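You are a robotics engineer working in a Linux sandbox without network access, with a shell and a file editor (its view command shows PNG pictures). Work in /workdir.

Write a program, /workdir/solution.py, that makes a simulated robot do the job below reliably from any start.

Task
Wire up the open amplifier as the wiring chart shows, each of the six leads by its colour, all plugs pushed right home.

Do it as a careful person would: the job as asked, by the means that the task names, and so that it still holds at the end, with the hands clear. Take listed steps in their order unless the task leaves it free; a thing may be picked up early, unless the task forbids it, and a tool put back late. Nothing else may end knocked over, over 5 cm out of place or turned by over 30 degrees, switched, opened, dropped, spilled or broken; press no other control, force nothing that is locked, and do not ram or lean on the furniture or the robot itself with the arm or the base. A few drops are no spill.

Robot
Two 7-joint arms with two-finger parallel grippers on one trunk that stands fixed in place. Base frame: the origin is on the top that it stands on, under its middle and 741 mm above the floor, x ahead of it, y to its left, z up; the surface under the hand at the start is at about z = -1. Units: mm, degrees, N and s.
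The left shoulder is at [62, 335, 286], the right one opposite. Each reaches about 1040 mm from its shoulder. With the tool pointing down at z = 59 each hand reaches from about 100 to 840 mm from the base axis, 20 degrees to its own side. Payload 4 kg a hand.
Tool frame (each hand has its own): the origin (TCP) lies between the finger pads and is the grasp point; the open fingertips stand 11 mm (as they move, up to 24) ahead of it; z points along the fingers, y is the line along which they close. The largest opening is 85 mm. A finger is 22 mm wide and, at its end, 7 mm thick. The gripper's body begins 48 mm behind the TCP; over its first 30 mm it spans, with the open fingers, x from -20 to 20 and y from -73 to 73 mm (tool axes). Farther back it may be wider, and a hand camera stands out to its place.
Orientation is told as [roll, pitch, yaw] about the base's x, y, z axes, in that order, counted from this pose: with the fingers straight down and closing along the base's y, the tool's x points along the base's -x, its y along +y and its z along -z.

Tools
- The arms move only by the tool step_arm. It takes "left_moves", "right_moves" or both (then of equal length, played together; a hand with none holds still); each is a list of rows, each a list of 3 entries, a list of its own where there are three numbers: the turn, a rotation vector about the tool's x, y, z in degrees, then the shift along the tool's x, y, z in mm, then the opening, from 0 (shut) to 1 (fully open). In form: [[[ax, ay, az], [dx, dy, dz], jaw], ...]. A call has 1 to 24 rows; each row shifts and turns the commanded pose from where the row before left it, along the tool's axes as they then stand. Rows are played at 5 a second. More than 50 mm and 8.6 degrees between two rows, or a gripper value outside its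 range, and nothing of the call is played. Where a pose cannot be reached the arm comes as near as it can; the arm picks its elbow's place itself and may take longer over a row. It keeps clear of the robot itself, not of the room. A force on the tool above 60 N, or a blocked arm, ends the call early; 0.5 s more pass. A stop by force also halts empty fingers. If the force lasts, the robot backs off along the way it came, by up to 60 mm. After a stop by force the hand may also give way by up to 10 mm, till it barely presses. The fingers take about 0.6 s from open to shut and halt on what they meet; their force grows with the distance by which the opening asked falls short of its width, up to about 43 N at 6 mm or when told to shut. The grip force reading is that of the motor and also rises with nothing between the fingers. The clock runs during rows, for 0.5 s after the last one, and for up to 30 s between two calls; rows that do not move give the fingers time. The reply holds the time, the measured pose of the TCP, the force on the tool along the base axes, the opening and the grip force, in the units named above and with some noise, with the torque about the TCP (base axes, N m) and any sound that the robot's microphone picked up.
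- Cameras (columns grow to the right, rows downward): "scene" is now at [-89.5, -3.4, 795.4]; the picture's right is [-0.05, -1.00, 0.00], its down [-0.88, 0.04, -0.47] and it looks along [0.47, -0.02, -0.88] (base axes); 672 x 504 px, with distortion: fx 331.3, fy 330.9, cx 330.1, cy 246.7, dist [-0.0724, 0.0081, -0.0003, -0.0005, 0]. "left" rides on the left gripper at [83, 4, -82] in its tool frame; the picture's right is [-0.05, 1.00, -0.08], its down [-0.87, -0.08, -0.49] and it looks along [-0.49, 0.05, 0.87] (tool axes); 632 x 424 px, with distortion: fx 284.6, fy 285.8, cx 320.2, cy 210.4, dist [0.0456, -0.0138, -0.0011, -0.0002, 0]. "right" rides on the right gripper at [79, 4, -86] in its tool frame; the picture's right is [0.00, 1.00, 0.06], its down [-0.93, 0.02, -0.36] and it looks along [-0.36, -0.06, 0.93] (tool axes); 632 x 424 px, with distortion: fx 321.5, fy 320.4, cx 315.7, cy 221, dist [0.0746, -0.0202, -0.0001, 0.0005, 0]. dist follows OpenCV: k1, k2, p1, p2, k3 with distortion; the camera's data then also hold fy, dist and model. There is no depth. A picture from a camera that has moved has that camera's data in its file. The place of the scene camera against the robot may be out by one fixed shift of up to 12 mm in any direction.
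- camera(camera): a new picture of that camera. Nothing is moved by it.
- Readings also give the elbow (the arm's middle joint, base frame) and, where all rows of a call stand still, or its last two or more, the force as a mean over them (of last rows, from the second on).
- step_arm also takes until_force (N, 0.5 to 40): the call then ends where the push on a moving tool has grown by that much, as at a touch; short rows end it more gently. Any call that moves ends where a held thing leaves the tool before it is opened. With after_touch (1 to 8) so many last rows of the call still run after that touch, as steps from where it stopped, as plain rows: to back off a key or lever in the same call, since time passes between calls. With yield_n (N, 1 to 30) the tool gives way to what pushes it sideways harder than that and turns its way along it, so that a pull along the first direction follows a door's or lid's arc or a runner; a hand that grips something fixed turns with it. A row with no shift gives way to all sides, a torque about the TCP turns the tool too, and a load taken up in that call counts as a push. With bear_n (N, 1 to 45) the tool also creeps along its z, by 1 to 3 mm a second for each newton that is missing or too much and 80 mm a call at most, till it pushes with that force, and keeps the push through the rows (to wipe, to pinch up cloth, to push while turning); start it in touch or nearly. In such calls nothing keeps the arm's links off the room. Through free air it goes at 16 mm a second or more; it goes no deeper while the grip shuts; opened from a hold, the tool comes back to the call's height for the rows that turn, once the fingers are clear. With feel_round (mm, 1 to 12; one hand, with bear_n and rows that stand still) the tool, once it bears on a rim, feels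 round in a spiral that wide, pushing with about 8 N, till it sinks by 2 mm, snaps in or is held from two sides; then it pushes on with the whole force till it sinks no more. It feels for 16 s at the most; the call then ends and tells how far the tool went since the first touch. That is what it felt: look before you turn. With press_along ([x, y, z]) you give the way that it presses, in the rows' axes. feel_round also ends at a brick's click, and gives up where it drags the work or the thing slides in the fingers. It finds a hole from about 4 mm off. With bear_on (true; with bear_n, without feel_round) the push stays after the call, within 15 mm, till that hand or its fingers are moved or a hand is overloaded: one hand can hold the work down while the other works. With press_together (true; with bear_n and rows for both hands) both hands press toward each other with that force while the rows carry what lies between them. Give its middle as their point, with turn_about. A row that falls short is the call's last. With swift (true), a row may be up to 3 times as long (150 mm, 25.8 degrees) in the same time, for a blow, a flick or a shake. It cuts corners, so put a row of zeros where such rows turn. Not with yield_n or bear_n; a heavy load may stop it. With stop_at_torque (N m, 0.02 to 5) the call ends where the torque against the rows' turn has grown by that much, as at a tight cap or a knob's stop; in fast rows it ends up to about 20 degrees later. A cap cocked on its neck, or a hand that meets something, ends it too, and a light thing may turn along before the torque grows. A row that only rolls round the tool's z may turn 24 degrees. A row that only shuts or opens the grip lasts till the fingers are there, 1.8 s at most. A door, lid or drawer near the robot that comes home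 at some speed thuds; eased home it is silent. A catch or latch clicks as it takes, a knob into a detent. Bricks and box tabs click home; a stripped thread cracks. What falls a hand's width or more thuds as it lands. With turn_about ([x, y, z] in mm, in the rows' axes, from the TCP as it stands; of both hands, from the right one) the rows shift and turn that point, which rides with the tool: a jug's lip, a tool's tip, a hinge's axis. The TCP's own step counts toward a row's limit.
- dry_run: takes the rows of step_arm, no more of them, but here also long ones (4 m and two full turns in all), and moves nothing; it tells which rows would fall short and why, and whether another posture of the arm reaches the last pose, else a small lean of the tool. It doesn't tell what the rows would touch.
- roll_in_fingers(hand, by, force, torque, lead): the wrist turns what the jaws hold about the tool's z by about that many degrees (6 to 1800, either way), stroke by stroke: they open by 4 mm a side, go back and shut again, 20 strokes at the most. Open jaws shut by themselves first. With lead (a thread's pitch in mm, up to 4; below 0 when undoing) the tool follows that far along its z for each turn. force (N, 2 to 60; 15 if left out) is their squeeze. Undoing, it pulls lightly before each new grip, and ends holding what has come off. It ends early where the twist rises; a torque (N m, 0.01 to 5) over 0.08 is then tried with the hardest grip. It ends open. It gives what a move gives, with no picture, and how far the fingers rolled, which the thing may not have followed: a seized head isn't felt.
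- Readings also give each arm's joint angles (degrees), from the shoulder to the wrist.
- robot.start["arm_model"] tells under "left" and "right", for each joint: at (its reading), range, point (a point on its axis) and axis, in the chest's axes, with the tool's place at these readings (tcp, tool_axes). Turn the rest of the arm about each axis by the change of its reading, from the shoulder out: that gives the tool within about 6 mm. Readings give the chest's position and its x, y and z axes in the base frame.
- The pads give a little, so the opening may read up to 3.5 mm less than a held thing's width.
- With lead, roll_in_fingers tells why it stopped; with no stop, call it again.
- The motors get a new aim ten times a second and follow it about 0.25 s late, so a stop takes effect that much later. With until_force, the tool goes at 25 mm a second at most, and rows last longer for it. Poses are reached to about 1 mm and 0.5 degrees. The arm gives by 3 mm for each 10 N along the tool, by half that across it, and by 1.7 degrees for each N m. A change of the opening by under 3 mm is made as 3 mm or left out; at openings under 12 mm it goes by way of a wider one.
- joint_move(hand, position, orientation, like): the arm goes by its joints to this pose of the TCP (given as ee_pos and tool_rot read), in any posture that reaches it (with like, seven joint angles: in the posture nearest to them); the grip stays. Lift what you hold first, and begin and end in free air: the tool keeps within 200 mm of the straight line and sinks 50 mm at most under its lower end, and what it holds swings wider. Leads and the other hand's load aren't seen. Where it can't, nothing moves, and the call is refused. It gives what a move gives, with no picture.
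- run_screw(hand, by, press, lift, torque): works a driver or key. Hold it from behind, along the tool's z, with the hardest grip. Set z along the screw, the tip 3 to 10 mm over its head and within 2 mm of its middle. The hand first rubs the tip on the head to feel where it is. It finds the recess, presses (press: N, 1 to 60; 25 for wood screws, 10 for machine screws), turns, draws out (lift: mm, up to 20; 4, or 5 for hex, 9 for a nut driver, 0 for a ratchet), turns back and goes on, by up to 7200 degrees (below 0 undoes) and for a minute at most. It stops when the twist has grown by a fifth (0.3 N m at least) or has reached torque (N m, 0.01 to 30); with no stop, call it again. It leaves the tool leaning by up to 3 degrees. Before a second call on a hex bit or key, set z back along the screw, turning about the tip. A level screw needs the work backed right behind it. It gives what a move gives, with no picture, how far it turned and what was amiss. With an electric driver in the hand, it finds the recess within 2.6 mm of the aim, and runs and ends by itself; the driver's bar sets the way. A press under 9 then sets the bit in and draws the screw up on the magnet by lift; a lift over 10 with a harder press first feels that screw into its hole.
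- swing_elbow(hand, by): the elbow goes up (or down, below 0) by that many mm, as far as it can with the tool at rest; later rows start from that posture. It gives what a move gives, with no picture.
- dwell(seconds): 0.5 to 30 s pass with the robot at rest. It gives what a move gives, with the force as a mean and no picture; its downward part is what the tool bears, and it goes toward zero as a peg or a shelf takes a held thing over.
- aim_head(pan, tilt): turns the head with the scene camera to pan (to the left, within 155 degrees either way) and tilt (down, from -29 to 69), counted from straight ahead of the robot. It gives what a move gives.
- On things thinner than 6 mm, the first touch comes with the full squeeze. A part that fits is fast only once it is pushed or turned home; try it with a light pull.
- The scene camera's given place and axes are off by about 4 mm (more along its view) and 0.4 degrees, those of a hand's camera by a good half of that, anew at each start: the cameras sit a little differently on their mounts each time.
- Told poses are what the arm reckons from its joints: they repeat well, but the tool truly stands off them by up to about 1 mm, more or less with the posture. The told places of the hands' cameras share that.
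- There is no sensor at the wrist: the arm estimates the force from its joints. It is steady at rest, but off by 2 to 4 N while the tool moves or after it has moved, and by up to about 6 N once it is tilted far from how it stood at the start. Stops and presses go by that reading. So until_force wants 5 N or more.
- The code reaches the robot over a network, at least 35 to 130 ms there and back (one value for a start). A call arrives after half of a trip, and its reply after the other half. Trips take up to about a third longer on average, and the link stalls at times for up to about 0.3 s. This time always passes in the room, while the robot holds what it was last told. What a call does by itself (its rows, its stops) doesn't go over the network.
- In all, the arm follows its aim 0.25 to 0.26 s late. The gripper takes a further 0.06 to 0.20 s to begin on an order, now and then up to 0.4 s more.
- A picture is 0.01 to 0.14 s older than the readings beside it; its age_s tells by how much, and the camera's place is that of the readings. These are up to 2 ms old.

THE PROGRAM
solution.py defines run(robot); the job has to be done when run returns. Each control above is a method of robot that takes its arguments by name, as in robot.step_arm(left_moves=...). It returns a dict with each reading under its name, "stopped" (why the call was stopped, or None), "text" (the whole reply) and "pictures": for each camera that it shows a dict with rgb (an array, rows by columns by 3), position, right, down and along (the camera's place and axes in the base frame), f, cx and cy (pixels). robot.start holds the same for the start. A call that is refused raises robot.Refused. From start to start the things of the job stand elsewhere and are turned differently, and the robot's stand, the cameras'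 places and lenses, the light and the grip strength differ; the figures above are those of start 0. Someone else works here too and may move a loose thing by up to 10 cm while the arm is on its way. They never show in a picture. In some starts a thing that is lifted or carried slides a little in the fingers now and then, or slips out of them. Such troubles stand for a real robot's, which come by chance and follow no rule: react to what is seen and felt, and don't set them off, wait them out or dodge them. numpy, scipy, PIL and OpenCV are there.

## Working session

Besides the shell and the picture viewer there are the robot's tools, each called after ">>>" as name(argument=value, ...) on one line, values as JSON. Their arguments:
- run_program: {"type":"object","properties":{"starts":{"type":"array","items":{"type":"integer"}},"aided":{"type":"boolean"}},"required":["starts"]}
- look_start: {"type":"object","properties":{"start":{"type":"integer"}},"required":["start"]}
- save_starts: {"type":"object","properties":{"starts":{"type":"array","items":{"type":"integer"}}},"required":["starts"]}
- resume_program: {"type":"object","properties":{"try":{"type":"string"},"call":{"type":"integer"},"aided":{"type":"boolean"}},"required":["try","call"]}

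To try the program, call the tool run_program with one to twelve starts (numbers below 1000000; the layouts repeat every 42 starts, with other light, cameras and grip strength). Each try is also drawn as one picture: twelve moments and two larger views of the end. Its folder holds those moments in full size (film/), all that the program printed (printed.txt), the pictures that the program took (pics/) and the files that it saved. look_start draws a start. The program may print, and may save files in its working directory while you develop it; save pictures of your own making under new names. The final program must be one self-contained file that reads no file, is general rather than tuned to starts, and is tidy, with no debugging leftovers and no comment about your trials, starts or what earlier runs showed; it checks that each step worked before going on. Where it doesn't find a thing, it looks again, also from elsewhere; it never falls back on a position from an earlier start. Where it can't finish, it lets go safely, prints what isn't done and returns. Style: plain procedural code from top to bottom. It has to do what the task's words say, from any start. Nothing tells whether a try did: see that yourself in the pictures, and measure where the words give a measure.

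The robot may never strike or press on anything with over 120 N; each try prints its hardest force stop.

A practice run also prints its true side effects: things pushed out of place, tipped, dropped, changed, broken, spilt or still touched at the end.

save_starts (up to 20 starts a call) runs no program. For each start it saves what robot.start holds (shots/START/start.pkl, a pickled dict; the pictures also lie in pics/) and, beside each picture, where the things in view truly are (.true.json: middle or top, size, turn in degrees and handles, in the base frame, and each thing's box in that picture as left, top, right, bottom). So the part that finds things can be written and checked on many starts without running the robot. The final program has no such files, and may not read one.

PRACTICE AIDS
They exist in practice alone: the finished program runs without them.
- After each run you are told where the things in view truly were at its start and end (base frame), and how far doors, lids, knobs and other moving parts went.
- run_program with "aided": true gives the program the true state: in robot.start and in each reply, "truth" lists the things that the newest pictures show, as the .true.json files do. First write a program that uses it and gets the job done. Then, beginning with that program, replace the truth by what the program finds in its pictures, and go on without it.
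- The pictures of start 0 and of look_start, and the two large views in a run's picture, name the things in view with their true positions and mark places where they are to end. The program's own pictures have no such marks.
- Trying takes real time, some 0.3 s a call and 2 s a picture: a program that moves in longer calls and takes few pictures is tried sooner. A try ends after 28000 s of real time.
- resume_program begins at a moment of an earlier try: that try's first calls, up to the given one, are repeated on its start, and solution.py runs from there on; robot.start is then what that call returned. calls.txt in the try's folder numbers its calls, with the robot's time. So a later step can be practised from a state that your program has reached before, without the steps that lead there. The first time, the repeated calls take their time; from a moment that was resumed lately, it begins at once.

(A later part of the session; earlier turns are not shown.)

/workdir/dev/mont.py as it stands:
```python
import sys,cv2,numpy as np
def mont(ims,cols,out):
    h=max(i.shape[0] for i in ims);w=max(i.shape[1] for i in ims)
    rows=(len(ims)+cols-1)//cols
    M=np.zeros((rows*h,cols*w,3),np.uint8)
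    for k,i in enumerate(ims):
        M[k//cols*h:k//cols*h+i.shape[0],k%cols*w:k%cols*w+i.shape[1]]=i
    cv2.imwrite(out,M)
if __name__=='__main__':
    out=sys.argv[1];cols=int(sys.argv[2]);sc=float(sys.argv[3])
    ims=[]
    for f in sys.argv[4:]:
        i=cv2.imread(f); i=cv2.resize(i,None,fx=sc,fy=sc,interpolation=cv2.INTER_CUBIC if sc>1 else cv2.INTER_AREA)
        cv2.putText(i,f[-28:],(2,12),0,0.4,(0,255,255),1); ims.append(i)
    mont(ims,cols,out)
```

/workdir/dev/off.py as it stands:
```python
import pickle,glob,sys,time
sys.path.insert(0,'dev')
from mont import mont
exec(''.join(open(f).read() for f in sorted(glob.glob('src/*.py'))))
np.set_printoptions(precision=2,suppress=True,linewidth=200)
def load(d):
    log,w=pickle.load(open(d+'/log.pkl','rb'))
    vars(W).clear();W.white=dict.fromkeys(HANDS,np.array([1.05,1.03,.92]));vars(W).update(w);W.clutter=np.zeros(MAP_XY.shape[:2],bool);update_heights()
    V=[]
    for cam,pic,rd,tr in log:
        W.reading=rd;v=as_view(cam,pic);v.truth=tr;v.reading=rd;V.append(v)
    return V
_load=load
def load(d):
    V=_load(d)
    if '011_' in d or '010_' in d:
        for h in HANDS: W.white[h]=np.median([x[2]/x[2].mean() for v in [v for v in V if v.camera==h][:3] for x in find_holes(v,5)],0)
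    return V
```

```bash
cd /workdir; cat src/50_job.py
```

```text
# ---------------------------------------------------------------- handling the plugs

# Where the pin is tried, from the expected middle of the hole: (toward the hand, along the line of the fingers).
PROBES = ((0, 0), (2.6, 0), (-2.6, 0), (1.3, 2.3), (-1.3, -2.3), (1.3, -2.3), (-1.3, 2.3),
          (5.2, 0), (-5.2, 0), (0, 4.6), (0, -4.6))
# The hardest push with a pinched plug, which would slide between the pads, and on a plug's back end.
GRIP_PUSH, SHOULDER_PUSH = 21.0, 32.0
# A plug that leans in its hole jams, so a push on its back end is tried from these offsets toward the hand.
WIGGLES = (0.0, 3.5, -3.0)
WIDEST_GAP = 2.8
PAD_CORNER = np.array([PAD_HALF_WIDTH, 0.0, FINGERTIP])
# A plug that stands in a socket can be taken this much deeper than one on the bench.
DEEPER = 4.0


def holds(hand, back=GRIP_BACK):
    gap = W.reading[hand + "_finger_gap"]
    return W.gap[hand] == 0 and (0.7 < gap < 9 if back == CORD_BACK else abs(gap - opening(play=0)) < 1.7)


def let_go(hand):
    set_gap(hand, opening())
    withdraw(hand)


def forget_lead(colour, last_seen):
    """Takes a lead that has been carried off out of the maps, and notes where to look for it."""
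    W.ground[W.ground == ground_code(colour)] = BARE
    W.plugs = [plug for plug in W.plugs if plug.colour != colour]
    W.last_seen[colour], W.vain_steps[colour] = last_seen, []


def close_on(hand, p, R):
    """Comes down to a pose at the bench and shuts the fingers, unless they meet something on the way."""
    on_the_bench = tip_height(p, R) < 1.8
    if come_down(hand, p, R, (28, 15)):
        follow(hand, [(p - 5 * UP * on_the_bench, R)], 4.0, until_force=6)
        short = measured_pose(hand)[0][2] - p[2]
        if short < 2.5:
            shift(hand, UP * (0.8 if on_the_bench else -short))
            set_gap(hand, 0.0)


def take_up(pick):
    """Closes the fingers on a plug that lies on the bench.  Gives the place of its face in the tool's frame, or None."""
    hand = pick.hand
    W.tried_grips.append((hand, grip_point(pick.plug, pick.back), pick.lean))
    p, R = pick_pose(grip_point(pick.plug, pick.back), pick.plug.axis, pick.lean, pick.flip)
    set_gap(hand, opening())
    plug = go_to(hand, stand_off(p, R), R) and refine_plug([take(hand)], pick.plug, 6)
    if not plug:
        W.plugs = [plug for plug in W.plugs if plug is not pick.plug]
        W.last_seen[pick.plug.colour] = middle_of(pick.plug)
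        return None
    if pick.gap < W.gap[hand]:
        set_gap(hand, pick.gap)
    close_on(hand, *pick_pose(grip_point(plug, pick.back), plug.axis, pick.lean, pick.flip))
    if holds(hand, pick.back):
        p, R = measured_pose(hand)
        return (plug.face - p) @ R * [1, 0, 1]
    let_go(hand)
    return None


def put_down(hand, p, R):
    follow(hand, [(p - 3 * UP, R)], 4.0, until_force=6)
    let_go(hand)


def move_plug(move):
    """Lays a plug in a better place."""
    hand, face = move.hand, take_up(move)
    if face is None:
        return
    p, R = measured_pose(hand)
    for end_p, end_R, end_q in move.onward:
        here, there = p + R @ face, end_p + end_R @ face
        stations = ((here, 0), (here + 25 * UP, 0), (here + 50 * UP, 0.1), (there + 50 * UP, 1), (there + 10 * UP, 1))
        poses = plan_carry(hand, face, stations, end_q, end_R)
        if poses:
            passed = feel_along(hand, poses)
            if passed < len(poses):
                follow(hand, poses[passed::-1], 25.0)
                end_p, end_R = p, R
            W.last_seen[move.plug.colour] = end_p
            return put_down(hand, end_p, end_R)
    let_go(hand)


def drag_lead(colour, drag):
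    """Draws a lead over the bench by its cord."""
    hand, p, R = drag.hand, drag.p, drag.R
    W.tried_grips.append((hand, drag.point, 0.0))
    set_gap(hand, opening())
    if go_to(hand, stand_off(p, R), R):
        close_on(hand, p, R)
        if holds(hand, CORD_BACK):
            feel_along(hand, [(p + 14 * UP + share * drag.pull, R) for share in np.linspace(0, 1, 9)])
            forget_lead(colour, measured_pose(hand)[0] - 70 * unit(drag.pull))
        let_go(hand)


def route_to_socket(here, option, lead_in):
    """The stations of a plug's face from where it is to a point over its socket.

    The first plug of a lead goes so high that the other one hangs clear, covering the distance lead_in as it rises.
    It keeps that plug outside the case, sets it down at the landing and tows it in from there.
    """
    top = socket_top(option.socket)
    if option.landing is None:
        return ((here, 0), (here + 20 * UP, 0), (at_height(0.85 * here + 0.15 * top, top[2] + 65), 0.25),
                (at_height(0.5 * here + 0.5 * top, top[2] + 85), 0.85), (top + 10 * option.side + 62 * UP, 1))
    hang, way = top + option.landing, unit(option.landing)
    corners = []
    if off_case(np.linspace(here, hang, 30)[4:-4]).min() == 0 and off_case(here) > 0:
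        corners = [from_amp((-CASE_HALF[0] - 45, np.clip(to_amp(end)[1], -CASE_HALF[1] - 30, CASE_HALF[1] + 30)), 0)
                   for end in (here, hang)]
    plan = at_height([here] + corners + [hang], 0.0)
    plan[0] += lead_in * unit(at_height(W.amp_middle, 0.0) - plan[0])
    under = cells(np.linspace(plan[:-1], plan[1:], 30))
    plan[:, 2] = W.bench + HANG_LENGTH * W.scale + np.clip(np.maximum(W.heights[2][under], W.loops[under]).max(), 30, 130)
    gone = np.r_[0, np.cumsum(norm(np.diff(plan, axis=0)))]
    return ([(here, 0), (here + 40 * UP, 0)] + list(zip(plan, 0.3 + 0.5 * gone / gone[-1]))
            + [(at_height(hang, W.bench + 0.85 * HANG_LENGTH * W.scale), 0.93), (hang - 30 * way + TOW_HEIGHT * UP, 1),
               (top + 15 * way + TOW_HEIGHT * UP, 1)])


def plan_delivery(hand, face, options):
    """The first of some deliveries that the arm can make from where it holds a plug, with its poses; or None."""
    p, R = measured_pose(hand)
    for option in options[:6] + options[6:40:3]:
        for lead_in in (0, 70):
            option.poses = plan_carry(hand, face, route_to_socket(p + R @ face, option, lead_in), option.q, option.R)
            if option.poses:
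                return option
    return None


def sight_socket(sightings, socket):
    """The top of a socket as the hand's camera has seen it from close by."""
    def misses(x):
        return np.concatenate([x / (2.0, 2.0, 1.3)] + [
            (hole_misses(view, holes, x) / [[0.35 if hole[0] == socket else 1.2] for hole in holes]).ravel()
            for view, holes in sightings if holes])

    return socket_top(socket) + least_squares(misses, np.zeros(3), loss="soft_l1", f_scale=2.0).x


def level(hand):
    return measured_pose(hand)[0][2]


def touch_down(hand, most):
    """Goes down until the hand bears lightly on something, by so many millimetres at the most.  Gives its level."""
    shift(hand, -most * UP, 1.5, until_force=6)
    shift(hand, -2 * UP)
    return level(hand)


def bear_on(hand, spot, force):
    """One small step toward a downward force.  The hand keeps over a spot, unless that takes a great sideways force.
    Gives the force reached."""
    load = force_on(hand) - W.idle_force
    strain = max(norm(load[:2]) - 6 - load[2] / 4, 0) * unit(load[:2])
    sideways = 0.7 * (spot - measured_pose(hand)[0])[:2] + 0.4 * strain
    moved = shift(hand, at_height(sideways, -np.clip((force - load[2]) / 2.2, -12, 0.9 + force / 25)))
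    return force_on(hand)[2] - W.idle_force[2] if moved else force


def bear_down(hand, spot, most, lowest):
    """Pushes down until a force or a level is reached, or a snap has come."""
    for _ in range(24):
        if "snap" in W.sounds or level(hand) < lowest or bear_on(hand, spot, most + 3) > most:
            break


def ease_off(hand, spot, force=0.0):
    for _ in range(5):
        if bear_on(hand, spot, force) < force + 4 and norm((spot - measured_pose(hand)[0])[:2]) < 1.2:
            break


def press(hand, most, lowest, offsets=(0.0,)):
    """Pushes on a plug whose pin is in its hole, from one offset after another, until it snaps.  Tells whether it has."""
    start = measured_pose(hand)[0]
    for offset in offsets:
        if np.any(offset) and "snap" not in W.sounds and level(hand) > lowest:
            ease_off(hand, start + offset, 12)
        bear_down(hand, start + offset, most, lowest)
    return heard("snap")


def feel_for_hole(hand, face, option):
    """Sets the pin of the held plug into a socket's hole, where it sinks lower than on the flat beside it.
    Gives the socket's top and the place that the hand will have when the plug is home; or None."""
    socket, R = option.socket, option.R
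    pin = W.scale * (13 if socket in JACK_SOCKETS else 9) * UP
    sightings = []
    for aside, rise in ((0, 22), (5, 12)):
        view = take(hand)
        sightings.append((view, find_holes(view, 7)))
        top = sight_socket(sightings, socket)
        touch = top + pin - R @ face
        if not come_down(hand, touch + aside * R[:, 1], R, (rise,)):
            return None
    if not any(holes for _, holes in sightings):
        return None
    heard("snap")
    flat = touch_down(hand, 16)
    for along, across in PROBES if -7 < flat - touch[2] < 10 else ():
        aside = along * option.side + across * R[:, 1]
        spot = at_height(touch + aside, flat)
        in_place = shift(hand, 9 * UP) and come_down(hand, spot, R, (4, 2.5))
        W.idle_force = force_on(hand)
        if not (in_place and come_down(hand, spot, R, (-3.5,)) and holds(hand)):
            return None
        if level(hand) < flat - 0.7:
            bear_down(hand, spot, 12, flat - 2.8)
        if level(hand) < flat - 2.8:
            return top + aside / 2, spot - pin
        flat = max(flat, level(hand) - 0.3)
    return None


def press_shoulder(hand, top, option, snapped):
    """Pushes a plug that stands in its socket right home by its back end, with the pads' corners on both sides of the
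    cord.  That gives more force than the grip does.  Tells whether it has snapped by now."""
    home = top + PLUG_BODY * W.scale * UP - option.R @ PAD_CORNER + (min(option.lean, 55) - 46) / 10 * option.side
    set_gap(hand, opening())
    if come_down(hand, home, option.R, (17, 13, 10)):
        W.idle_force = force_on(hand)
        set_gap(hand, 5.5)
        if touch_down(hand, 14) > home[2] - 3:
            snapped = snapped or press(hand, SHOULDER_PUSH, home[2] - 3.5, np.outer(WIGGLES, option.side))
        if snapped:
            bear_down(hand, measured_pose(hand)[0], SHOULDER_PUSH - 2, home[2] - 7)
        ease_off(hand, measured_pose(hand)[0])
    return snapped


def take_standing(hand, top, grip):
    """Closes the open fingers on a plug that stands in a socket."""
    p, R = seated_pose(top - DEEPER * grip.side, grip.side, grip.lean)
    if follow(hand, [(p - 12 * R[:, 2] + 4 * UP, R)], 16.0) and follow(hand, [(p, R)], until_force=9):
        set_gap(hand, 0.0)
    return holds(hand)


def pull_out(hand):
    """Draws a plug up out of its socket, and tells whether it is still in the fingers."""
    clear = level(hand) + 24
    for _ in range(3):
        if level(hand) < clear - 6:
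            shift(hand, (clear - level(hand)) * UP, 3.0)
    return holds(hand)


def push_home(hand, colour, face, option):
    """Pushes a plug into its socket until it has snapped and no gap shows under it.  Failing that, takes it out again."""
    found = feel_for_hole(hand, face, option)
    if found is None:
        return False
    top, home = found
    snapped = press(hand, GRIP_PUSH, home[2])
    ease_off(hand, measured_pose(hand)[0])
    astray = measured_pose(hand)[0] - home
    snapped |= heard("snap")
    if not snapped and (astray[2] < -3 or norm(astray[:2]) > 4):
        return False
    if press_shoulder(hand, top, option, snapped):
        if gap_under_plug(take(hand), colour, top) < WIDEST_GAP or W.doubted.count(option.socket) > 1:
            return True
        W.doubted.append(option.socket)
    set_gap(hand, opening())
    return take_standing(hand, top + 2 * UP, option) and not pull_out(hand)


def stand_aside(hand, colour, face, mate):
    """Brings an upright plug down to a free spot of the bench, with the lead's other plug a little way ahead of the hand."""
    p, R = measured_pose(hand)
    ways, heights = grid(WAYS, (16, 30, 50, 90)).reshape(-1, 2).T
    spots = at_height(mate + 80 * heading(ways), W.bench + heights)
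    cost = (np.minimum(rate_poses(hand, spots - R @ face, np.tile(R, (len(spots), 1, 1)), opening())[1], 50) + heights / 8
            + ground_cost(colour, spots[:, None] + 25 * heading(WAYS)) + np.maximum(80 - off_case(spots), 0) / 8
            + np.maximum(ROOMY_FROM - spots[:, 0], 0) / 25 + 8 * np.maximum(heading(ways) @ R[:, 2], 0))
    end = spots[cost.argmin()] - R @ face
    for on_way in list(at_height([p, mate - R @ face, end], p[2] + 45)) + [end]:
        feel_along(hand, [(on_way, R)])


def deliver(hand, colour, face, option):
    """Takes a held plug to a socket, pushes it home and lets go.  Failing that, lays it on the bench."""
    p, R = measured_pose(hand)
    first = option.landing is not None
    mate = socket_top(option.socket) + (170 * unit(option.landing) if first else 0)
    passed = feel_along(hand, option.poses)
    arrived = passed == len(option.poses)
    if arrived and holds(hand) and push_home(hand, colour, face, option):
        W.seated[option.socket] = colour
        W.tried_landings += [(option.socket, option.landing)] * first
        update_heights()
        forget_lead(colour, mate)
    elif not holds(hand):
        forget_lead(colour, mate)
    else:
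        W.tried_sides.append((hand, option.socket, option.side))
        if arrived and first:
            stand_aside(hand, colour, face, mate)
            forget_lead(colour, mate)
        else:
            way_back = [(measured_pose(hand)[0] + 24 * UP, option.R)] * arrived + option.poses[:max(passed - 1, 1)][::-1]
            if feel_along(hand, way_back) == len(way_back):
                return put_down(hand, p, R)
    let_go(hand)


def plug_in(pick):
    face = take_up(pick)
    if face is not None:
        option = plan_delivery(pick.hand, face, pick.onward)
        if option:
            deliver(pick.hand, pick.plug.colour, face, option)
        else:
            let_go(pick.hand)


def replug(colour, pull):
    """Pulls out the one seated plug of a lead and delivers it anew, which lays the other plug on the bench again."""
    hand, socket = pull.hand, pull.socket
    W.tried_sides.append((hand, socket, pull.side))
    p, R = seated_pose(socket_top(socket), pull.side, pull.lean)
    set_gap(hand, opening())
    if not go_to(hand, stand_off(p, R), R):
        return
    view = take(hand)
    top = sight_socket([(view, find_holes(view, 7))], socket)
    del W.seated[socket]
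    update_heights()
    if take_standing(hand, top, pull):
        p, R = measured_pose(hand)
        face = (top - p) @ R * [1, 0, 1]
        option = plan_delivery(hand, face, pull.onward)
        if option and pull_out(hand):
            return deliver(hand, colour, face, option)
    W.seated[socket] = colour
    update_heights()
    let_go(hand)


# ---------------------------------------------------------------- keeping track

# Places on the bench, in the amplifier's measure, from which the leads are looked for.
LOOKOUTS = (((60, -290), "right"), ((-130, -270), "right"), ((-210, -70), "right"),
            ((-210, 70), "left"), ((-130, 270), "left"), ((70, 290), "left"))


def working_hand():
    return max(HANDS, key=lambda hand: np.abs(joints(hand) - rest_posture(hand)).max())


def look_down(hand, point, distance):
    return go_and_look(hand, point, distance) or go_and_look(other(hand), point, distance)


def search_amp():
    """Looks round for the amplifier with the head, the arms out of the way."""
    for hand in HANDS:
        rest(hand)
    for pan in (0, 25, -25):
        order(W.robot.aim_head, pan=pan, tilt=60)
        if spot_amp(take("scene")):
            return True
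    return False


def inspect_amp():
    """Follows the amplifier if it has been moved, and strikes off the plugs that are no longer in their sockets."""
    view = look_down(working_hand(), from_amp((-20, 0), 70), 300)
    if view and 3 * len(find_holes(view, 6)) < len(SOCKETS) - len(W.seated):
        middle, yaw = W.amp_middle, W.amp_yaw
        if (spot_amp(view) or search_amp()) and norm(W.amp_middle - middle) + 100 * abs(W.amp_yaw - yaw) > 12:
            update_heights()
            view = look_down(view.camera, from_amp((-20, 0), 70), 300) or view
        else:
            W.amp_middle, W.amp_yaw = middle, yaw
    for search in (16, 5) if view else ():
        holes = find_holes(view, search)
        if holes and np.median(norm(hole_misses(view, holes, 0))) > 2:
            fit_amp([(view, holes)], False)
    for socket, _, _ in find_holes(view, 4, list(W.seated)) if view else []:
        forget_lead(W.seated.pop(socket), socket_top(socket))
    update_heights()


def next_step(colour):
    """Takes a fresh look at a lead's loose plugs, from one place after another, until they are all measured or there is
    a good way to go on.  Gives the best thing to do, or None."""
    guess = best_pick(colour, deliveries(colour)) if loose_plugs(colour) and colour not in W.last_seen else None
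    spots = [middle_of(plug) for plug in sorted(loose_plugs(colour), key=lambda plug: not guess or plug is not guess.plug)]
    if len(spots) == 2 and norm(spots[0] - spots[1]) < 130:
        spots = [np.mean(spots, 0)]
    if colour in W.last_seen:
        spots.insert(0, W.last_seen.pop(colour))
    close = [(guess.hand if guess else working_hand(), on_bench(spot), far) for far in (230, 350) for spot in spots]
    wide = [(who, from_amp(place, PLUG_RADIUS), 340) for place, who in LOOKOUTS]
    wide.sort(key=lambda look: norm(look[1] - (spots + [socket_top(W.wiring[colour][0])])[0]))
    step = None
    for look in close + wide[:3 if anchor_of(colour) is not None else None]:
        views = [look_down(*look)]
        if not views[0]:
            continue
        survey(views[0])
        update_heights()
        fresh = [plug for plug in loose_plugs(colour) if plug.view is views[0]]
        measured = list(filter(None, [measure_plug(views[0].camera, plug, views) for plug in fresh]))
        W.plugs = [plug for plug in W.plugs if all(plug is not old for old in fresh)] + measured
        if measured:
            second_try = step is not None
            step, effort = best_step(colour)
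            if effort < 13 or len(measured) == len(open_sockets(colour)) or second_try:
                return step
    return best_step(colour)[0]


def wire_lead(colour):
    """Works on one lead until it is done, or for as long as there is something to try."""
    for _ in range(14):
        step = next_step(colour) if open_sockets(colour) else None
        if step is None:
            return
        W.vain_steps[colour].append(step.kind)
        if step.kind == "move":
            move_plug(step)
        elif step.kind == "drag":
            drag_lead(colour, step)
        elif step.kind == "pick":
            plug_in(step)
            inspect_amp()
        else:
            replug(colour, step)
            inspect_amp()


# ---------------------------------------------------------------- the job

def set_up(robot):
    vars(W).clear()
    W.robot, W.reading, W.sounds, W.random = robot, robot.start, "", np.random.default_rng(0)
    W.arm = {hand: arm_model(robot.start, hand) for hand in HANDS}
    W.gap = dict.fromkeys(HANDS, FULL_GAP)
    W.camera_fix = {camera: np.zeros(6) for camera in HANDS + ("scene",)}
    W.white = dict.fromkeys(HANDS, np.array([1.05, 1.03, 0.92]))
    W.camera_mount = {hand: (robot.start["pictures"][hand]["position"] - measured_pose(hand)[0]) @ measured_pose(hand)[1]
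                      for hand in HANDS}
    W.scale, W.bench, W.wiring, W.seated = 1.0, -3.0, None, {}
    W.plugs, W.last_seen, W.tried_grips, W.tried_sides, W.tried_landings, W.doubted = [], {}, [], [], [], []
    W.vain_steps = {colour: [] for colour in TINTS}
    W.heights, W.loops = [np.full(MAP_XY.shape[:2], 200.0)] * 3, np.zeros(MAP_XY.shape[:2])
    W.clutter = np.zeros(MAP_XY.shape[:2], bool)
    W.ground = np.full(MAP_XY.shape[:2], UNSEEN, np.int8)


def study_bench():
    """Measures the amplifier with both hands' cameras, reads the chart and maps the leads."""
    if not (spot_amp(as_view("scene", W.robot.start["pictures"]["scene"])) or search_amp()):
        return False
    W.chart = SimpleNamespace(foot=W.amp_middle + [125, 0], yaw=0.0, scale=1.5, lean=np.radians(30))
    update_heights()
    sightings, views = [], []
    for hand in HANDS:
        way = 1 if hand == "left" else -1
        colours = []
        for across, distance, yaw in ((0, 300, 0), (-60 * way, 240, way * np.pi / 2), (60 * way, 240, -way * np.pi / 2)):
            view = go_and_look(hand, from_amp((-20, across), SOCKET_HEIGHT + 5), distance, (0, -across / 120, -1), yaw)
            for search in (20, 5):
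                holes = find_holes(view, search) if view else []
                if len(holes) > 3:
                    fit_amp(sightings + [(view, holes)], True)
            if len(holes) > 3:
                sightings.append((view, holes))
                colours += [hole[2] / hole[2].mean() for hole in holes]
                W.white[hand] = np.median(colours, 0)
        update_heights()
        for sideways in (0, 0.4, -0.4):
            if W.wiring is None:
                view = go_and_look(hand, at_height(W.amp_middle + [110, 0], W.bench + 150), 290, (1, sideways, -0.8), 0)
                score, chart = spot_chart(view) if view else (0, None)
                if score > 0.6:
                    W.chart, W.wiring = chart, read_chart(view, chart)
                    update_heights()
        views += [go_and_look(hand, from_amp(place, 30), 320) for place, who in LOOKOUTS if who == hand]
    for view in filter(None, views):
        survey(view)
    update_heights()
    return len(sightings) > 1 and W.wiring is not None


def run(robot):
    set_up(robot)
    if not study_bench():
        print("Not done: the amplifier or its wiring chart could not be made out; no lead is plugged in.")
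        return
    for colour in 3 * wiring_order():
        wire_lead(colour)
    for hand in HANDS:
        rest(hand)
    for colour in W.wiring:
        for socket in open_sockets(colour):
            print(f"Not done: the {colour} lead is not plugged into {SOCKET_NAMES[socket]}.")
```

```bash
cd /workdir; cat dev/flow.sh; cat dev/pics.py; cat dev/dbg.py; ls runs/028_start132 | head; sh dev/flow.sh 028_start132 560 800 220
```

```text
grep -v "refine\|sight\|touch\|probe\b\|bear\|heard snap\|take_standing True\|pull_out True\|heard pop$\|  pick \|  move None" runs/$1/log.txt | awk -v a=$2 -v b=$3 '$1>=a && $1<=b' | cut -c1-6,12- | sed -e 's/np.float64//g; s/\.0\b//g; s/  */ /g; s/array//g; s/ err .*call/ call/; s/ back [0-9.]* gap.* tip z/ tip/; s/\. / /g; s/\.\]/]/g;s/, /,/g' | cut -c1-${4:-150}
import sys,pickle,cv2,numpy as np
sys.path.insert(0,'dev')
from mont import mont
log,w=pickle.load(open('runs/'+sys.argv[1]+'/log.pkl','rb'));sc=float(sys.argv[2]);ims=[]
for n in sys.argv[3:]:
    i=cv2.resize(np.asarray(log[int(n)][1]['rgb'],np.uint8)[...,::-1],None,fx=sc,fy=sc,interpolation=cv2.INTER_AREA);cv2.putText(i,n,(2,14),0,0.5,(0,255,255),1);ims.append(i)
mont(ims,min(len(ims),int(2.01/sc)),'/tmp/m.png')


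# ---- debug wrappers
import pickle,time,traceback
_out=open('log.txt','w');_t0=time.time();_log=[];_truth={}
np.set_printoptions(precision=1,suppress=True,linewidth=220)
def say(*a): print('%5.0f %4.0f'%(W.reading['time'],time.time()-_t0),*[round(float(x),2) if isinstance(x,(float,np.floating)) else x for x in a],file=_out,flush=True)
def wrap(name,after):
    f=globals()[name]
    def g(*a,**k):
        r=f(*a,**k);after(r,*a,**k);return r
    globals()[name]=g
class Counted:
    def __init__(s,r): s.r=r;s.n=0
    def __getattr__(s,k):
        f=getattr(s.r,k)
        if k in('start','Refused'): return f
        def g(**kw):
            s.n+=1
            try: r=f(**kw)
            except s.r.Refused as e: say('  REFUSED',k,e);raise
            if k=='dry_run' and 'fall short' in r['text']: say('  dry',r['text'][:170])
            elif k!='dry_run' and k!='camera' and (r['stopped'] and 'until_force' not in kw or 'out of reach' in r['text']): say('  STOP',k,r['stopped'] or 'out of reach')
            if k=='step_arm' and kw.get('until_force')==SNAG_FORCE and r['stopped']: say('   felt',[r[h+'_contact_force'] for h in HANDS if h+'_moves' in kw])
            for so in list(getattr(W,'seated',[]))[:1]:
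                a=[np.array(t['centre']) for t in r.get('truth') or [] if t['name']==W.seated[so]+' plug' and t.get('tilt',90)<15]
                if a and min(norm(x-_truth.get('amp',x)) for x in a)<40 or len(a)==2 or _truth.get('so')!=so and a:
                    if _truth.get('so')!=so: _truth.update(so=so,amp=min(a,key=lambda x:norm(x-socket_top(so))))
                    a=min(a,key=lambda x:norm(x-_truth['amp']))
                    if norm(a-_truth['amp'])>3.2: say('  AMP MOVED',a-_truth['amp'],k,[f.name for f in traceback.extract_stack()[-9:-2] if f.name not in('g','<genexpr>')],'call',s.n);_truth['amp']=a
            if r.get('heard'): say('  heard',r['heard'])
            return r
        return g
def take(camera):
    r=W.robot.camera(camera=camera);pic=r['pictures'][camera]
    _log.append((camera,pic,{k:v for k,v in W.reading.items() if k not in('pictures','truth')},r.get('truth')))
    _truth['now']=r.get('truth') or [];_truth['n']=W.robot.n
    return as_view(camera,pic)
def tr(colour): return [(t['centre'],t.get('tilt')) for t in _truth.get('now',[]) if t['name']==colour+' plug']
def hd(a): return int(np.degrees(np.arctan2(a[1],a[0])))
def pl(p): return '%s h%d t%d s%.2f'%(middle_of(p).round(),hd(p.axis),-np.degrees(np.arcsin(p.axis[2])),p.score)
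def now(c): return [(t['centre'],t.get('tilt')) for t in W.reading.get('truth',[]) if t['name']==c+' plug']
def near(p): return min(now(_truth['c']),key=lambda t:norm(t[0]-p),default=None)
wrap('study_bench',lambda r:say('study',r,W.amp_middle,np.degrees(W.amp_yaw),W.bench,'%.3f'%W.scale,[W.camera_fix[h][:3] for h in HANDS],{c:sum(p.colour==c for p in W.plugs) for c in TINTS}))
_ns=next_step
def next_step(c):
    _truth.update(c=c);r=_ns(c)
    say('find',c,r and r.kind,'#%d'%(len(_log)-1),[pl(p) for p in loose_plugs(c)],tr(c));return r
wrap('best_drag',lambda r,c,o:say('  DRAG',r and (r.hand,r.point,r.pull,r.cost)))
wrap('drag_lead',lambda r,c,d:say('  dragged',now(c),'call',W.robot.n))
wrap('gap_under_plug',lambda r,v,c,t:(say('    GAP #%d'%(len(_log)-1),r,near(t),near(t) and near(t)[0][2]-t[2]),_gaps.append((len(_log)-1,t,_truth['c']))))
_gaps=[]
wrap('feel_along',lambda r,h,ps:r<len(ps) and say('  SNAG',[f.name for f in traceback.extract_stack()[-4:-2]],r,len(ps),force_on(h),measured_pose(h)[0],W.reading['stopped'],'call',W.robot.n))
wrap('best_pick',lambda r,c,o:say('  pick',r and (r.hand,pl(r.plug),'lean %d gap %d cost %.1f onward %.1f sock %d'%(r.lean,r.gap,r.cost,r.onward[0].cost,r.onward[0].socket))))
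wrap('wiring_order',lambda r:say('order',r))
wrap('close_on',lambda r,h,p,R:holds(h) or say('    closed',W.gap[h],W.reading[h+'_finger_gap'],measured_pose(h)[0]-p))
wrap('best_pull',lambda r,c,s:say('  PULL',r and (r.hand,r.socket,r.lean,r.cost)))
wrap('best_move',lambda r,c,o,s:say('  move',r and (r.hand,pl(r.plug),'back %d lean %d flip %d cost %.1f'%(r.back,r.lean,r.flip,r.cost),r.onward[0][0])))
wrap('refine_plug',lambda r,v,p,s=5:s==6 and say('    refine #%d'%(len(_log)-1),r and ((r.face-p.face)[:2],hd(r.axis)-hd(p.axis))))
def _tu(r,pick):
    h=pick.hand;p,R=measured_pose(h);_truth['tip']=tip_height(p,R);_truth['lean']=pick.lean
    say('  take_up',r if r is not None else 'FAILED','back',pick.back,'gap',W.reading[h+'_finger_gap'],W.reading[h+'_grasp_force'],'tip z',tip_height(p,R),near(p),'call',W.robot.n)
wrap('take_up',_tu)
wrap('travel',lambda r,h,q,*a:r or say('  travel failed',h,joints(h),q))
wrap('go_to',lambda r,h,p,R:r or say('  go_to failed',h,p))
wrap('stand_aside',lambda r,h,*a:say('  STAND ASIDE',measured_pose(h)[0]))
wrap('take_standing',lambda r,h,*a:say('  take_standing',r,W.reading[h+'_finger_gap']))
wrap('pull_out',lambda r,h:say('  pull_out',r,W.reading[h+'_finger_gap']))
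wrap('go_and_look',lambda r,h,t,*a:r or say('  no view',h,t))
wrap('plan_delivery',lambda o,h,f,os:say('  route',o and 'sock %d side %d way %s %s %.1f rank %d/%d'%(o.socket,hd(o.side),o.landing is not None and (hd(o.landing),int(norm(o.landing))),o.q.round(),o.cost,[x is o for x in os].index(True),len(os))))
wrap('sight_socket',lambda r,ss,s:say('    sight #%d'%(len(_log)-1),r-socket_top(s),[x[0] for x in ss[-1][1]]) or _truth.update(top=r))
_ia=inspect_amp
def inspect_amp():
    a=dict(W.seated);m=W.amp_middle;_ia()
    if a!=W.seated or m is not W.amp_middle: say('INSPECT #%d'%(len(_log)-1),set(a)-set(W.seated),W.amp_middle-m)
_ph=push_home
def rel(e,R): return np.array([e@unit(-R[:,2]*[1,1,0]),e@R[:,1],e[2]])
def push_home(hand,c,face,o):
    socket,R=o.socket,o.R
    _truth['face']=face;_truth['first']=None;_truth['k']=0;_truth['sh']=0;r=_ph(hand,c,face,o);_truth.pop('face');t=near(socket_top(socket));f=_truth['first']
    say('  PUSH',socket,r,hand,'probes',_truth['k'],'shoulder',_truth['sh'],'lean',o.lean,'tip',_truth.get('tip'),'err',f and t and (rel(np.array(f[0])-t[0],R),f[1],t[1]),'call',W.robot.n);return r
def where(h):
    p,R=measured_pose(h);return rel(p+R@_truth['face']-_truth['top'],R),W.reading[h+'_contact_force'][2],near(p)
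def _cd(r,h,p,R,rises):
    if 'face' in _truth and rises[-1]<0:
        _truth['k']+=1;say('    probe',*where(h))
        if _truth['first'] is None: _truth['first']=near(p)
wrap('come_down',_cd)
def _sh(r,h,by,*a,**k): _truth['peak']=max(_truth.get('peak',0),W.reading[h+'_contact_force'][2])
wrap('shift',_sh)
wrap('touch_down',lambda r,h,m:(say('    touch',m,*where(h)),_truth.update(peak=0,sh=_truth['sh']+(m==14))))
_wi=press;_truth['tr']=[]
def press(h,most,*a):
    r=_wi(h,most,*a);say('    bear',most,r,*where(h),'|',' '.join(_truth['tr']));_truth['tr']=[];return r
def _bo(r,h,spot,f):
    w=where(h);_truth['tr'].append('%.1f,%.1f,%d,%s%s'%(w[0][0],w[0][2],r,w[2] and w[2][1],'!'*('snap' in W.sounds)))
wrap('bear_on',_bo)
def _ps(r,h,t,o,s): say('    finish',s,r,'|',' '.join(_truth['tr']));_truth['tr']=[];_truth['sh']=int(not s)
wrap('press_shoulder',_ps)
_run=run
def run(robot):
    try: _run(Counted(robot));say('END',W.seated)
    except Exception: traceback.print_exc(file=_out);_out.flush();raise
    finally: W.gaps=_gaps;pickle.dump((_log,{k:v for k,v in vars(W).items() if k not in('robot','heights','loops','reading','clutter','plugs')}),open('log.pkl','wb'))
calls.txt
film
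film.png
log.pkl
log.txt
pics
printed.txt
solution.py
 622 finish True True | 0.7,-1.2,1,1 -11.5,20.4,9,1 -11.4,20.4,13,0 -11.4,20.4,19,0 -11.3,20.3,24,0 -11.2,20.1,27,0 -11.2,19.9,32,0 -11.3,19.8,6,0 -11.3,19.8,0,0
 622 GAP #44 -0 ([321,-3,42],0) 10.13
 622 PUSH 4 True left probes 1 shoulder 0 lean 55 tip 0.8 call 288
 643 find red pick #47 ['[196 25 0] h-141 t18 s1.80'] [([195,24,0],72),([321,-3,42],0)]
 661 take_up [ 6.5 -0 31.4] tip 6.73 ([195,25,0],72) call 311
 661 route sock 9 side -40 way False [ 20 58 -0 86 -44 73 -32] 1.3 rank 0/8
 701 finish True True | 0.6,0.3,1,1 -10.7,19.9,0,0 -10.9,17.8,-1,0 -11,15.5,-2,0 -11,13.6,-1,0 -11.2,12.7,0,0
 701 GAP #51 2.8 ([331,58,25],75) -6.68
 701 PUSH 9 True right probes 1 shoulder 0 lean 40 tip 6.73 call 344
 725 find green pick #54 ['[ 393 -189 -3] h137 t0 s1.78','[ 418 -260 -3] h130 t0 s1.77'] [([390,-187,-3],90),([415,-257,-3],90)]
 741 take_up [ 1.9 -0 34.2] tip 1.5 ([390,-187,-3],90) call 364
 741 route sock 3 side 110 way (-131,223) [73 51 -0 89 21 71 24] 7 rank 0/27
```

```bash
cd /workdir; awk '$1>=655 && $1<=712' runs/028_start132/log.txt | cut -c1-400; python dev/pics.py 028_start132 0.66 48 49 50 51 52 53; sed -n 325,350p runs/028_start132/calls.txt | cut -c1-200
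```

```text
  656 1329     refine #48 (array([0.3, 0. ]), 0)
  661 1333   take_up [ 6.5 -0.  31.4] back 19.3 gap 12.2 26.3 tip z 6.73 ([195.0, 25.0, 0.0], 72) call 311
  661 1333   route sock 9 side -40 way False [ 20.  58.  -0.  86. -44.  73. -32.] 1.3 rank 0/8
  676 1363     sight #49 [-1.1 -0.2 -0. ] [2, 3, 5, 6, 9, 10]
  677 1369     sight #50 [-1.  -0.1 -0.2] [5, 9, 10]
  681 1378     touch 16 [1.2 4.4 8.6] 4.1 ([368.0, 19.0, 51.0], 1)
  684 1384     probe [-0.2 -0.1  7.4] 5.3 ([370.0, 23.0, 50.0], 1)
  688 1394   heard snap
  689 1394     bear 21.0 True [ 0.7 -0.2  0.3] 11.6 ([371.0, 22.0, 43.0], 1) | 0.2,6.5,7,1 0.7,5.4,7,1 0.7,4.9,9,1 0.7,4.4,10,1 0.7,2.9,11,1 0.7,0.3,11,1!
  692 1402   heard pop
  698 1409     touch 14 [-11.   -0.2  22. ] -1.8 ([319.0, -4.0, 42.0], 0)
  701 1417     finish True True | 0.6,0.3,1,1 -10.7,19.9,0,0 -10.9,17.8,-1,0 -11.0,15.5,-2,0 -11.0,13.6,-1,0 -11.2,12.7,0,0
  701 1418     GAP #51 2.8 ([331.0, 58.0, 25.0], 75) -6.68
  701 1418   PUSH 9 True right probes 1 shoulder 0 lean 40.0 tip 6.73 err (array([52.4,  1.7, 25. ]), 1, 75) call 344
  712 1433   pick ('right', '[ 388. -186.   -3.] h135 t0 s1.46', 'lean 55 gap 20 cost 11.2 onward 7.0 sock 3')
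325 685.8 s step_arm
326 686.6 s step_arm
327 687.3 s step_arm
328 688.1 s step_arm
329 688.8 s step_arm
330 689.6 s step_arm
331 690.5 s step_arm
332 691.6 s step_arm
333 692.5 s step_arm
334 693.2 s step_arm
335 694.2 s step_arm
336 696.7 s step_arm
337 697.5 s step_arm
338 698.2 s step_arm
339 699.0 s step_arm
340 699.7 s step_arm
341 700.4 s step_arm
342 701.2 s step_arm
343 701.2 s camera
344 702.3 s step_arm
345 703.9 s step_arm
346 704.1 s dry_run
347 707.0 s step_arm
348 709.8 s joint_move
349 711.1 s joint_move
350 712.5 s step_arm
```

View /tmp/m.png

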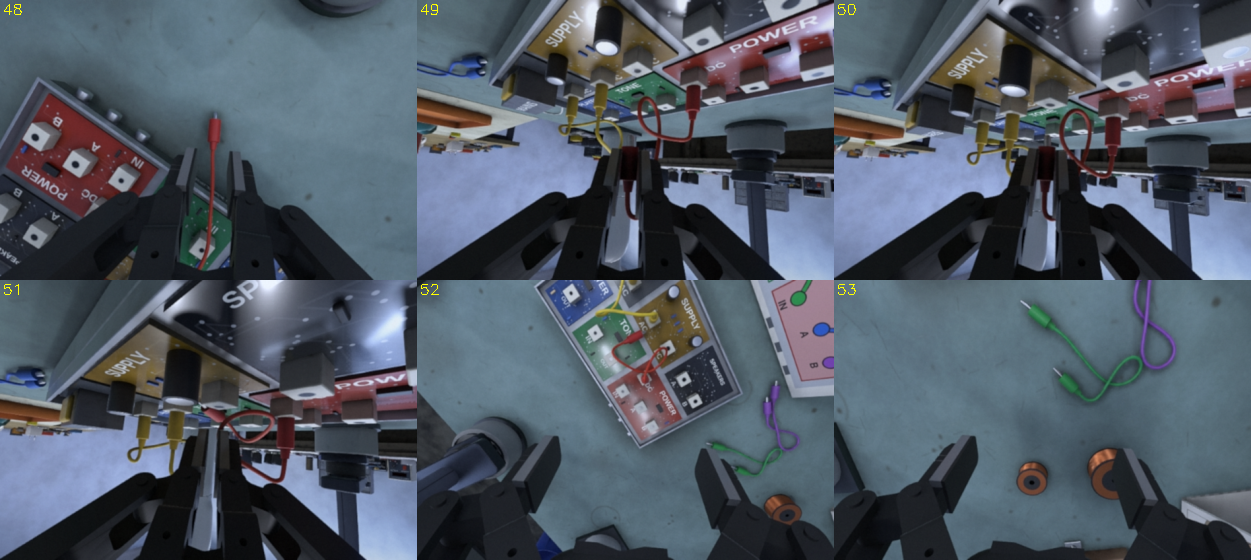

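```bash
cd /workdir; grep -n "pop" runs/028_*/log.txt | cut -c1-100; echo; awk '/find white/,0' runs/028_start126/log.txt | grep -v "  pick\|refine" | head -40 | cut -c1-420; python dev/pics.py 028_start132 1 50 51
```

```text
runs/028_start103/log.txt:229: 1762 2952   heard pop
runs/028_start129/log.txt:200: 1381 2594   heard pop
runs/028_start132/log.txt:78:  692 1402   heard pop
runs/028_start133/log.txt:194: 1608 2554   heard pop
runs/028_start134/log.txt:33:  275  809   heard pop
runs/028_start134/log.txt:121:  841 1652   heard pop
runs/028_start134/log.txt:140:  951 1875   heard pop
runs/028_start134/log.txt:159: 1065 2060   heard pop
runs/028_start136/log.txt:74:  578 1191   heard pop
runs/028_start96/log.txt:59:  458 1091   heard pop
runs/028_start96/log.txt:129:  955 1764   heard pop
runs/028_start99/log.txt:70:  600 1258   heard pop
runs/028_start99/log.txt:183: 1464 2427   heard pop

 1336 2437 find white pick #95 ['[427. 254.   6.] h-43 t0 s1.78', '[388. 232.   6.] h-33 t0 s1.78'] [([391.0, 230.0, 5.0], 90), ([429.0, 252.0, 5.0], 90)]
 1361 2451   take_up [ 8.8 -0.  33. ] back 19.3 gap 13.1 27.8 tip z 1.21 ([391.0, 230.0, 5.0], 90) call 738
 1361 2452   route sock 0 side -140 way (59, 247) [ 82.  45.  -0. 128. 134.  45.   6.] 9.5 rank 0/2
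 1408 2524     sight #97 [ 0.3 -0.4 -0.2] [0, 1]
 1409 2527     sight #98 [ 0.3 -0.4 -0.2] [0, 1]
 1414 2536     touch 16 [-0.1  5.  13.6] 3.4 ([301.0, 170.0, 68.0], 1)
 1417 2542     probe [-0.2 -0.6 10.4] 1.8 ([305.0, 166.0, 64.0], 0)
 1425 2559   heard snap
 1426 2559     bear 21.0 True [-0.4 -0.3 -1.4] 15.1 ([305.0, 166.0, 53.0], 0) | -0.1,9.4,5,0 -0.3,8.5,6,0 -0.2,5.9,5,0 -0.3,5.3,8,0 -0.0,4.8,9,0 -0.5,4.4,10,1 -1.3,3.8,12,2 -1.4,3.4,15,2 -1.6,3.1,16,3 -1.4,2.9,19,2 -0.4,-1.4,15,0!
 1435 2578     touch 14 [-10.4  -0.1  23.8] 1.8 ([305.0, 166.0, 53.0], 0)
 1447 2610     finish True True | -0.0,-1.4,3,0 -10.5,23.8,5,0 -10.5,23.9,8,0 -10.8,23.9,13,0 -10.8,23.9,17,0 -10.9,23.9,20,0 -12.1,22.6,21,0 -12.8,21.7,23,0 -12.9,21.4,25,0 -13.2,20.4,26,0 -13.4,20.0,27,0 -13.4,19.8,29,0 -13.4,19.8,31,0 -12.2,19.9,13,2 -12.2,19.7,5,2 -12.1,19.7,1,2
 1447 2610     GAP #99 0.0 ([304.0, 166.0, 53.0], 2) 8.41
 1447 2610   PUSH 0 True right probes 1 shoulder 0 lean 40.0 tip 1.21 err (array([-0.8, -0.6, 11. ]), 0, 2) call 787
 1468 2630   move ('left', '[424. 294.   6.] h73 t0 s1.72', 'back 12 lean -25 flip 1 cost 11.6', array([431.1, 309.2,  26.4]))
 1468 2630 find white move #102 ['[424. 294.   6.] h73 t0 s1.72'] [([304.0, 166.0, 53.0], 1), ([425.0, 297.0, 5.0], 90)]
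 1491 2643   take_up [15.9 -0.  14.4] back 12.5 gap 13.1 27.6 tip z 0.37 ([425.0, 297.0, 5.0], 90) call 809
 1513 2668 find white pick #105 ['[427. 306.   6.] h66 t0 s1.77'] [([305.0, 166.0, 53.0], 1), ([429.0, 309.0, 5.0], 90)]
 1531 2679   take_up [10.4  0.  31.8] back 19.3 gap 13.1 27.4 tip z 1.14 ([428.0, 309.0, 5.0], 90) call 831
 1531 2680   route sock 1 side 170 way False [ 78.  57. -24. 100.  74.  80.  21.] 5.1 rank 0/3
 1552 2725     sight #107 [ 0.  -0.3  0.1] [1]
 1553 2727     sight #108 [ 0.3 -0.2 -0.1] [1]
 1557 2738     touch 16 [ 0.9  5.9 13. ] 6.7 ([300.0, 107.0, 68.0], 1)
 1560 2746     probe [-0.4 -0.2  9.9] 3.4 ([300.0, 101.0, 64.0], 1)
 1570 2776     bear 21.0 False [-0.8  0.2 -1. ] 24.1 ([300.0, 101.0, 55.0], 2) | -0.1,9.1,0,2 -0.5,7.3,1,2 -0.5,5.3,0,1 -0.3,4.5,3,1 -0.2,4.0,7,1 -0.3,3.6,8,1 -0.6,2.5,11,2 -0.6,1.6,13,2 -0.6,1.4,14,2 -0.7,0.8,17,2 -0.8,0.2,19,2 -0.8,-1.0,20,2
 1579 2799     touch 14 [-8.6  0.5 27.1] 7.3 ([300.0, 101.0, 56.0], 2)
 1593 2832   heard snap
 1594 2832     bear 32.0 True [-6.4  0.9 21.8] 33.4 ([300.0, 101.0, 55.0], 2) | -0.6,-1.1,4,2 -0.5,-1.0,0,2 -8.6,27.1,10,2 -8.5,27.1,14,2 -8.7,27.1,19,2 -8.9,27.1,23,2 -9.0,26.9,27,3 -9.0,26.9,31,3 -6.7,22.2,27,3 -6.7,22.1,31,3 -6.7,22.0,34,3 -6.6,21.9,13,3 -6.6,21.9,12,3 -6.6,21.9,10,3 -6.5,21.9,12,3 -6.5,22.0,11,2 -6.5,21.9,15,2 -6.4,22.0,19,2 -6.2,21.9,24,2 -6.3,21.8,28,2 -6.4,21.8,32,2!
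 1596 2837     finish False True | -6.4,21.8,32,2 -6.2,21.8,10,2 -4.8,22.1,2,1
 1596 2838     GAP #109 1.4 ([300.0, 101.0, 55.0], 1) 10.29
 1596 2838   PUSH 1 True right probes 1 shoulder 1 lean 35.0 tip 1.14 err (array([0., 0., 9.]), 1, 1) call 888
 1615 2850 END {7: 'yellow', 8: 'yellow', 4: 'red', 9: 'red', 3: 'green', 2: 'green', 5: 'blue', 10: 'blue', 11: 'purple', 6: 'purple', 0: 'white', 1: 'white'}
```

View /tmp/m.png

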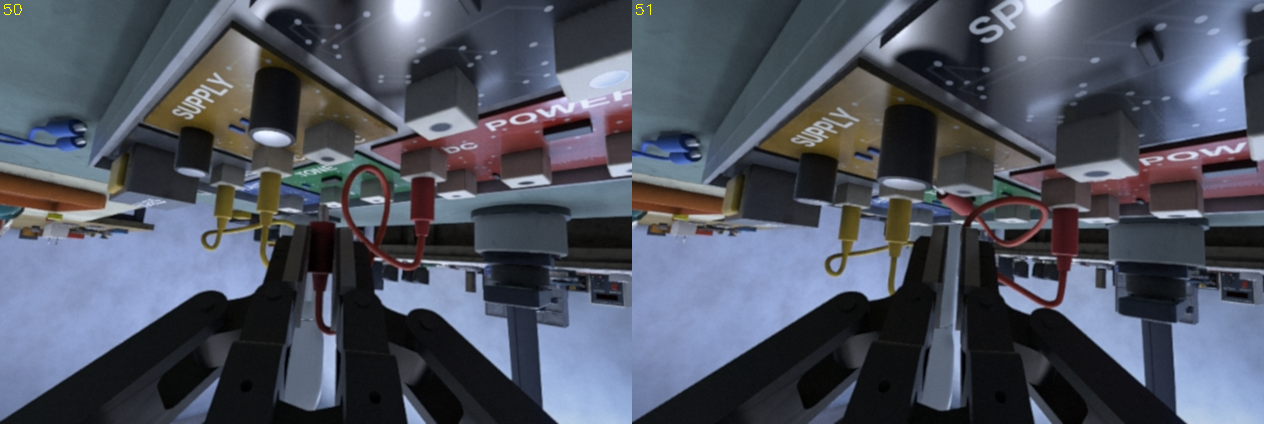

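```bash
cd /workdir; python dev/pics.py 028_start126 1 99 108 109 110; cat dev/gaps.py; cat dev/t27.py; cat dev/t8.py
```

```text
exec(open('dev/off.py').read())
def patches(ds,only=None):
    for d in ds:
        V=load(d)
        for i,top,c in W.gaps:
            if only is None or only(d,i,c): yield d,i,V[i],top,c
def draw(d,i,v,top,c,txt=''):
    tw=unit((v.place-top)*[1,1,0]);g=grid(np.arange(22,-10,-0.25),np.arange(-15,15,0.25))
    im=sample(v,top+PLUG_RADIUS*W.scale*tw+g@[UP,np.cross(UP,tw)])[0].astype(np.uint8)[...,::-1].copy()
    gap=gap_under_plug(v,c,top)
    im[88,:8]=(0,255,255);im[int(np.clip((22-gap)*4,0,127)),-8:]=(0,255,0)
    cv2.putText(im,'%s:%d %.1f%s'%(d[-2:],i,gap,txt),(1,10),0,0.38,(0,255,255),1);return im
if len(sys.argv)>1: mont([draw(*a) for a in patches(sys.argv[1:])],11,'/tmp/m.png')
import sys,re,numpy as np
for d in sys.argv[1:]:
    out={}
    for l in open(d+'/log.txt'):
        m=re.search(r'GAP #\d+ (\S+) \(\[(\S+), (\S+), (\S+)\], (\d+)',l)
        if 'GAP' in l: g=m and (int(float(m[4])),int(m[5]))
        m=re.search(r'PUSH (\d+) True.*shoulder (\d)',l)
        if m and g: out.setdefault(int(m[1])<4,[]).append('%d%s/%d'%(g[0],'s' if m[2]=='1' else '',g[1]))
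    print(d[-2:],' '.join(out[True]),' | ',' '.join(out[False]))
exec(open('dev/off.py').read())
import sys
for d in sys.argv[1:]:
    log,w=pickle.load(open(d+'/log.pkl','rb'))
    vars(W).update(w)
    tr=log[-1][3]
    out={}
    for t in tr:
        if t['name'].endswith('plug'):
            c=np.array(t['centre']);s=np.argmin(norm(socket_top(np.arange(12))[:,:2]-c[:2]))
            out[int(s)]=(round(c[2]-socket_top(s)[2],1),t.get('tilt'))
    print(d[-6:],'%.3f'%W.scale,' '.join('%d:%.1f/%d'%(s,*out[s]) for s in sorted(out)))
print([t for t in tr if 'white' in t['name'] or 'amp' in t['name']])
```

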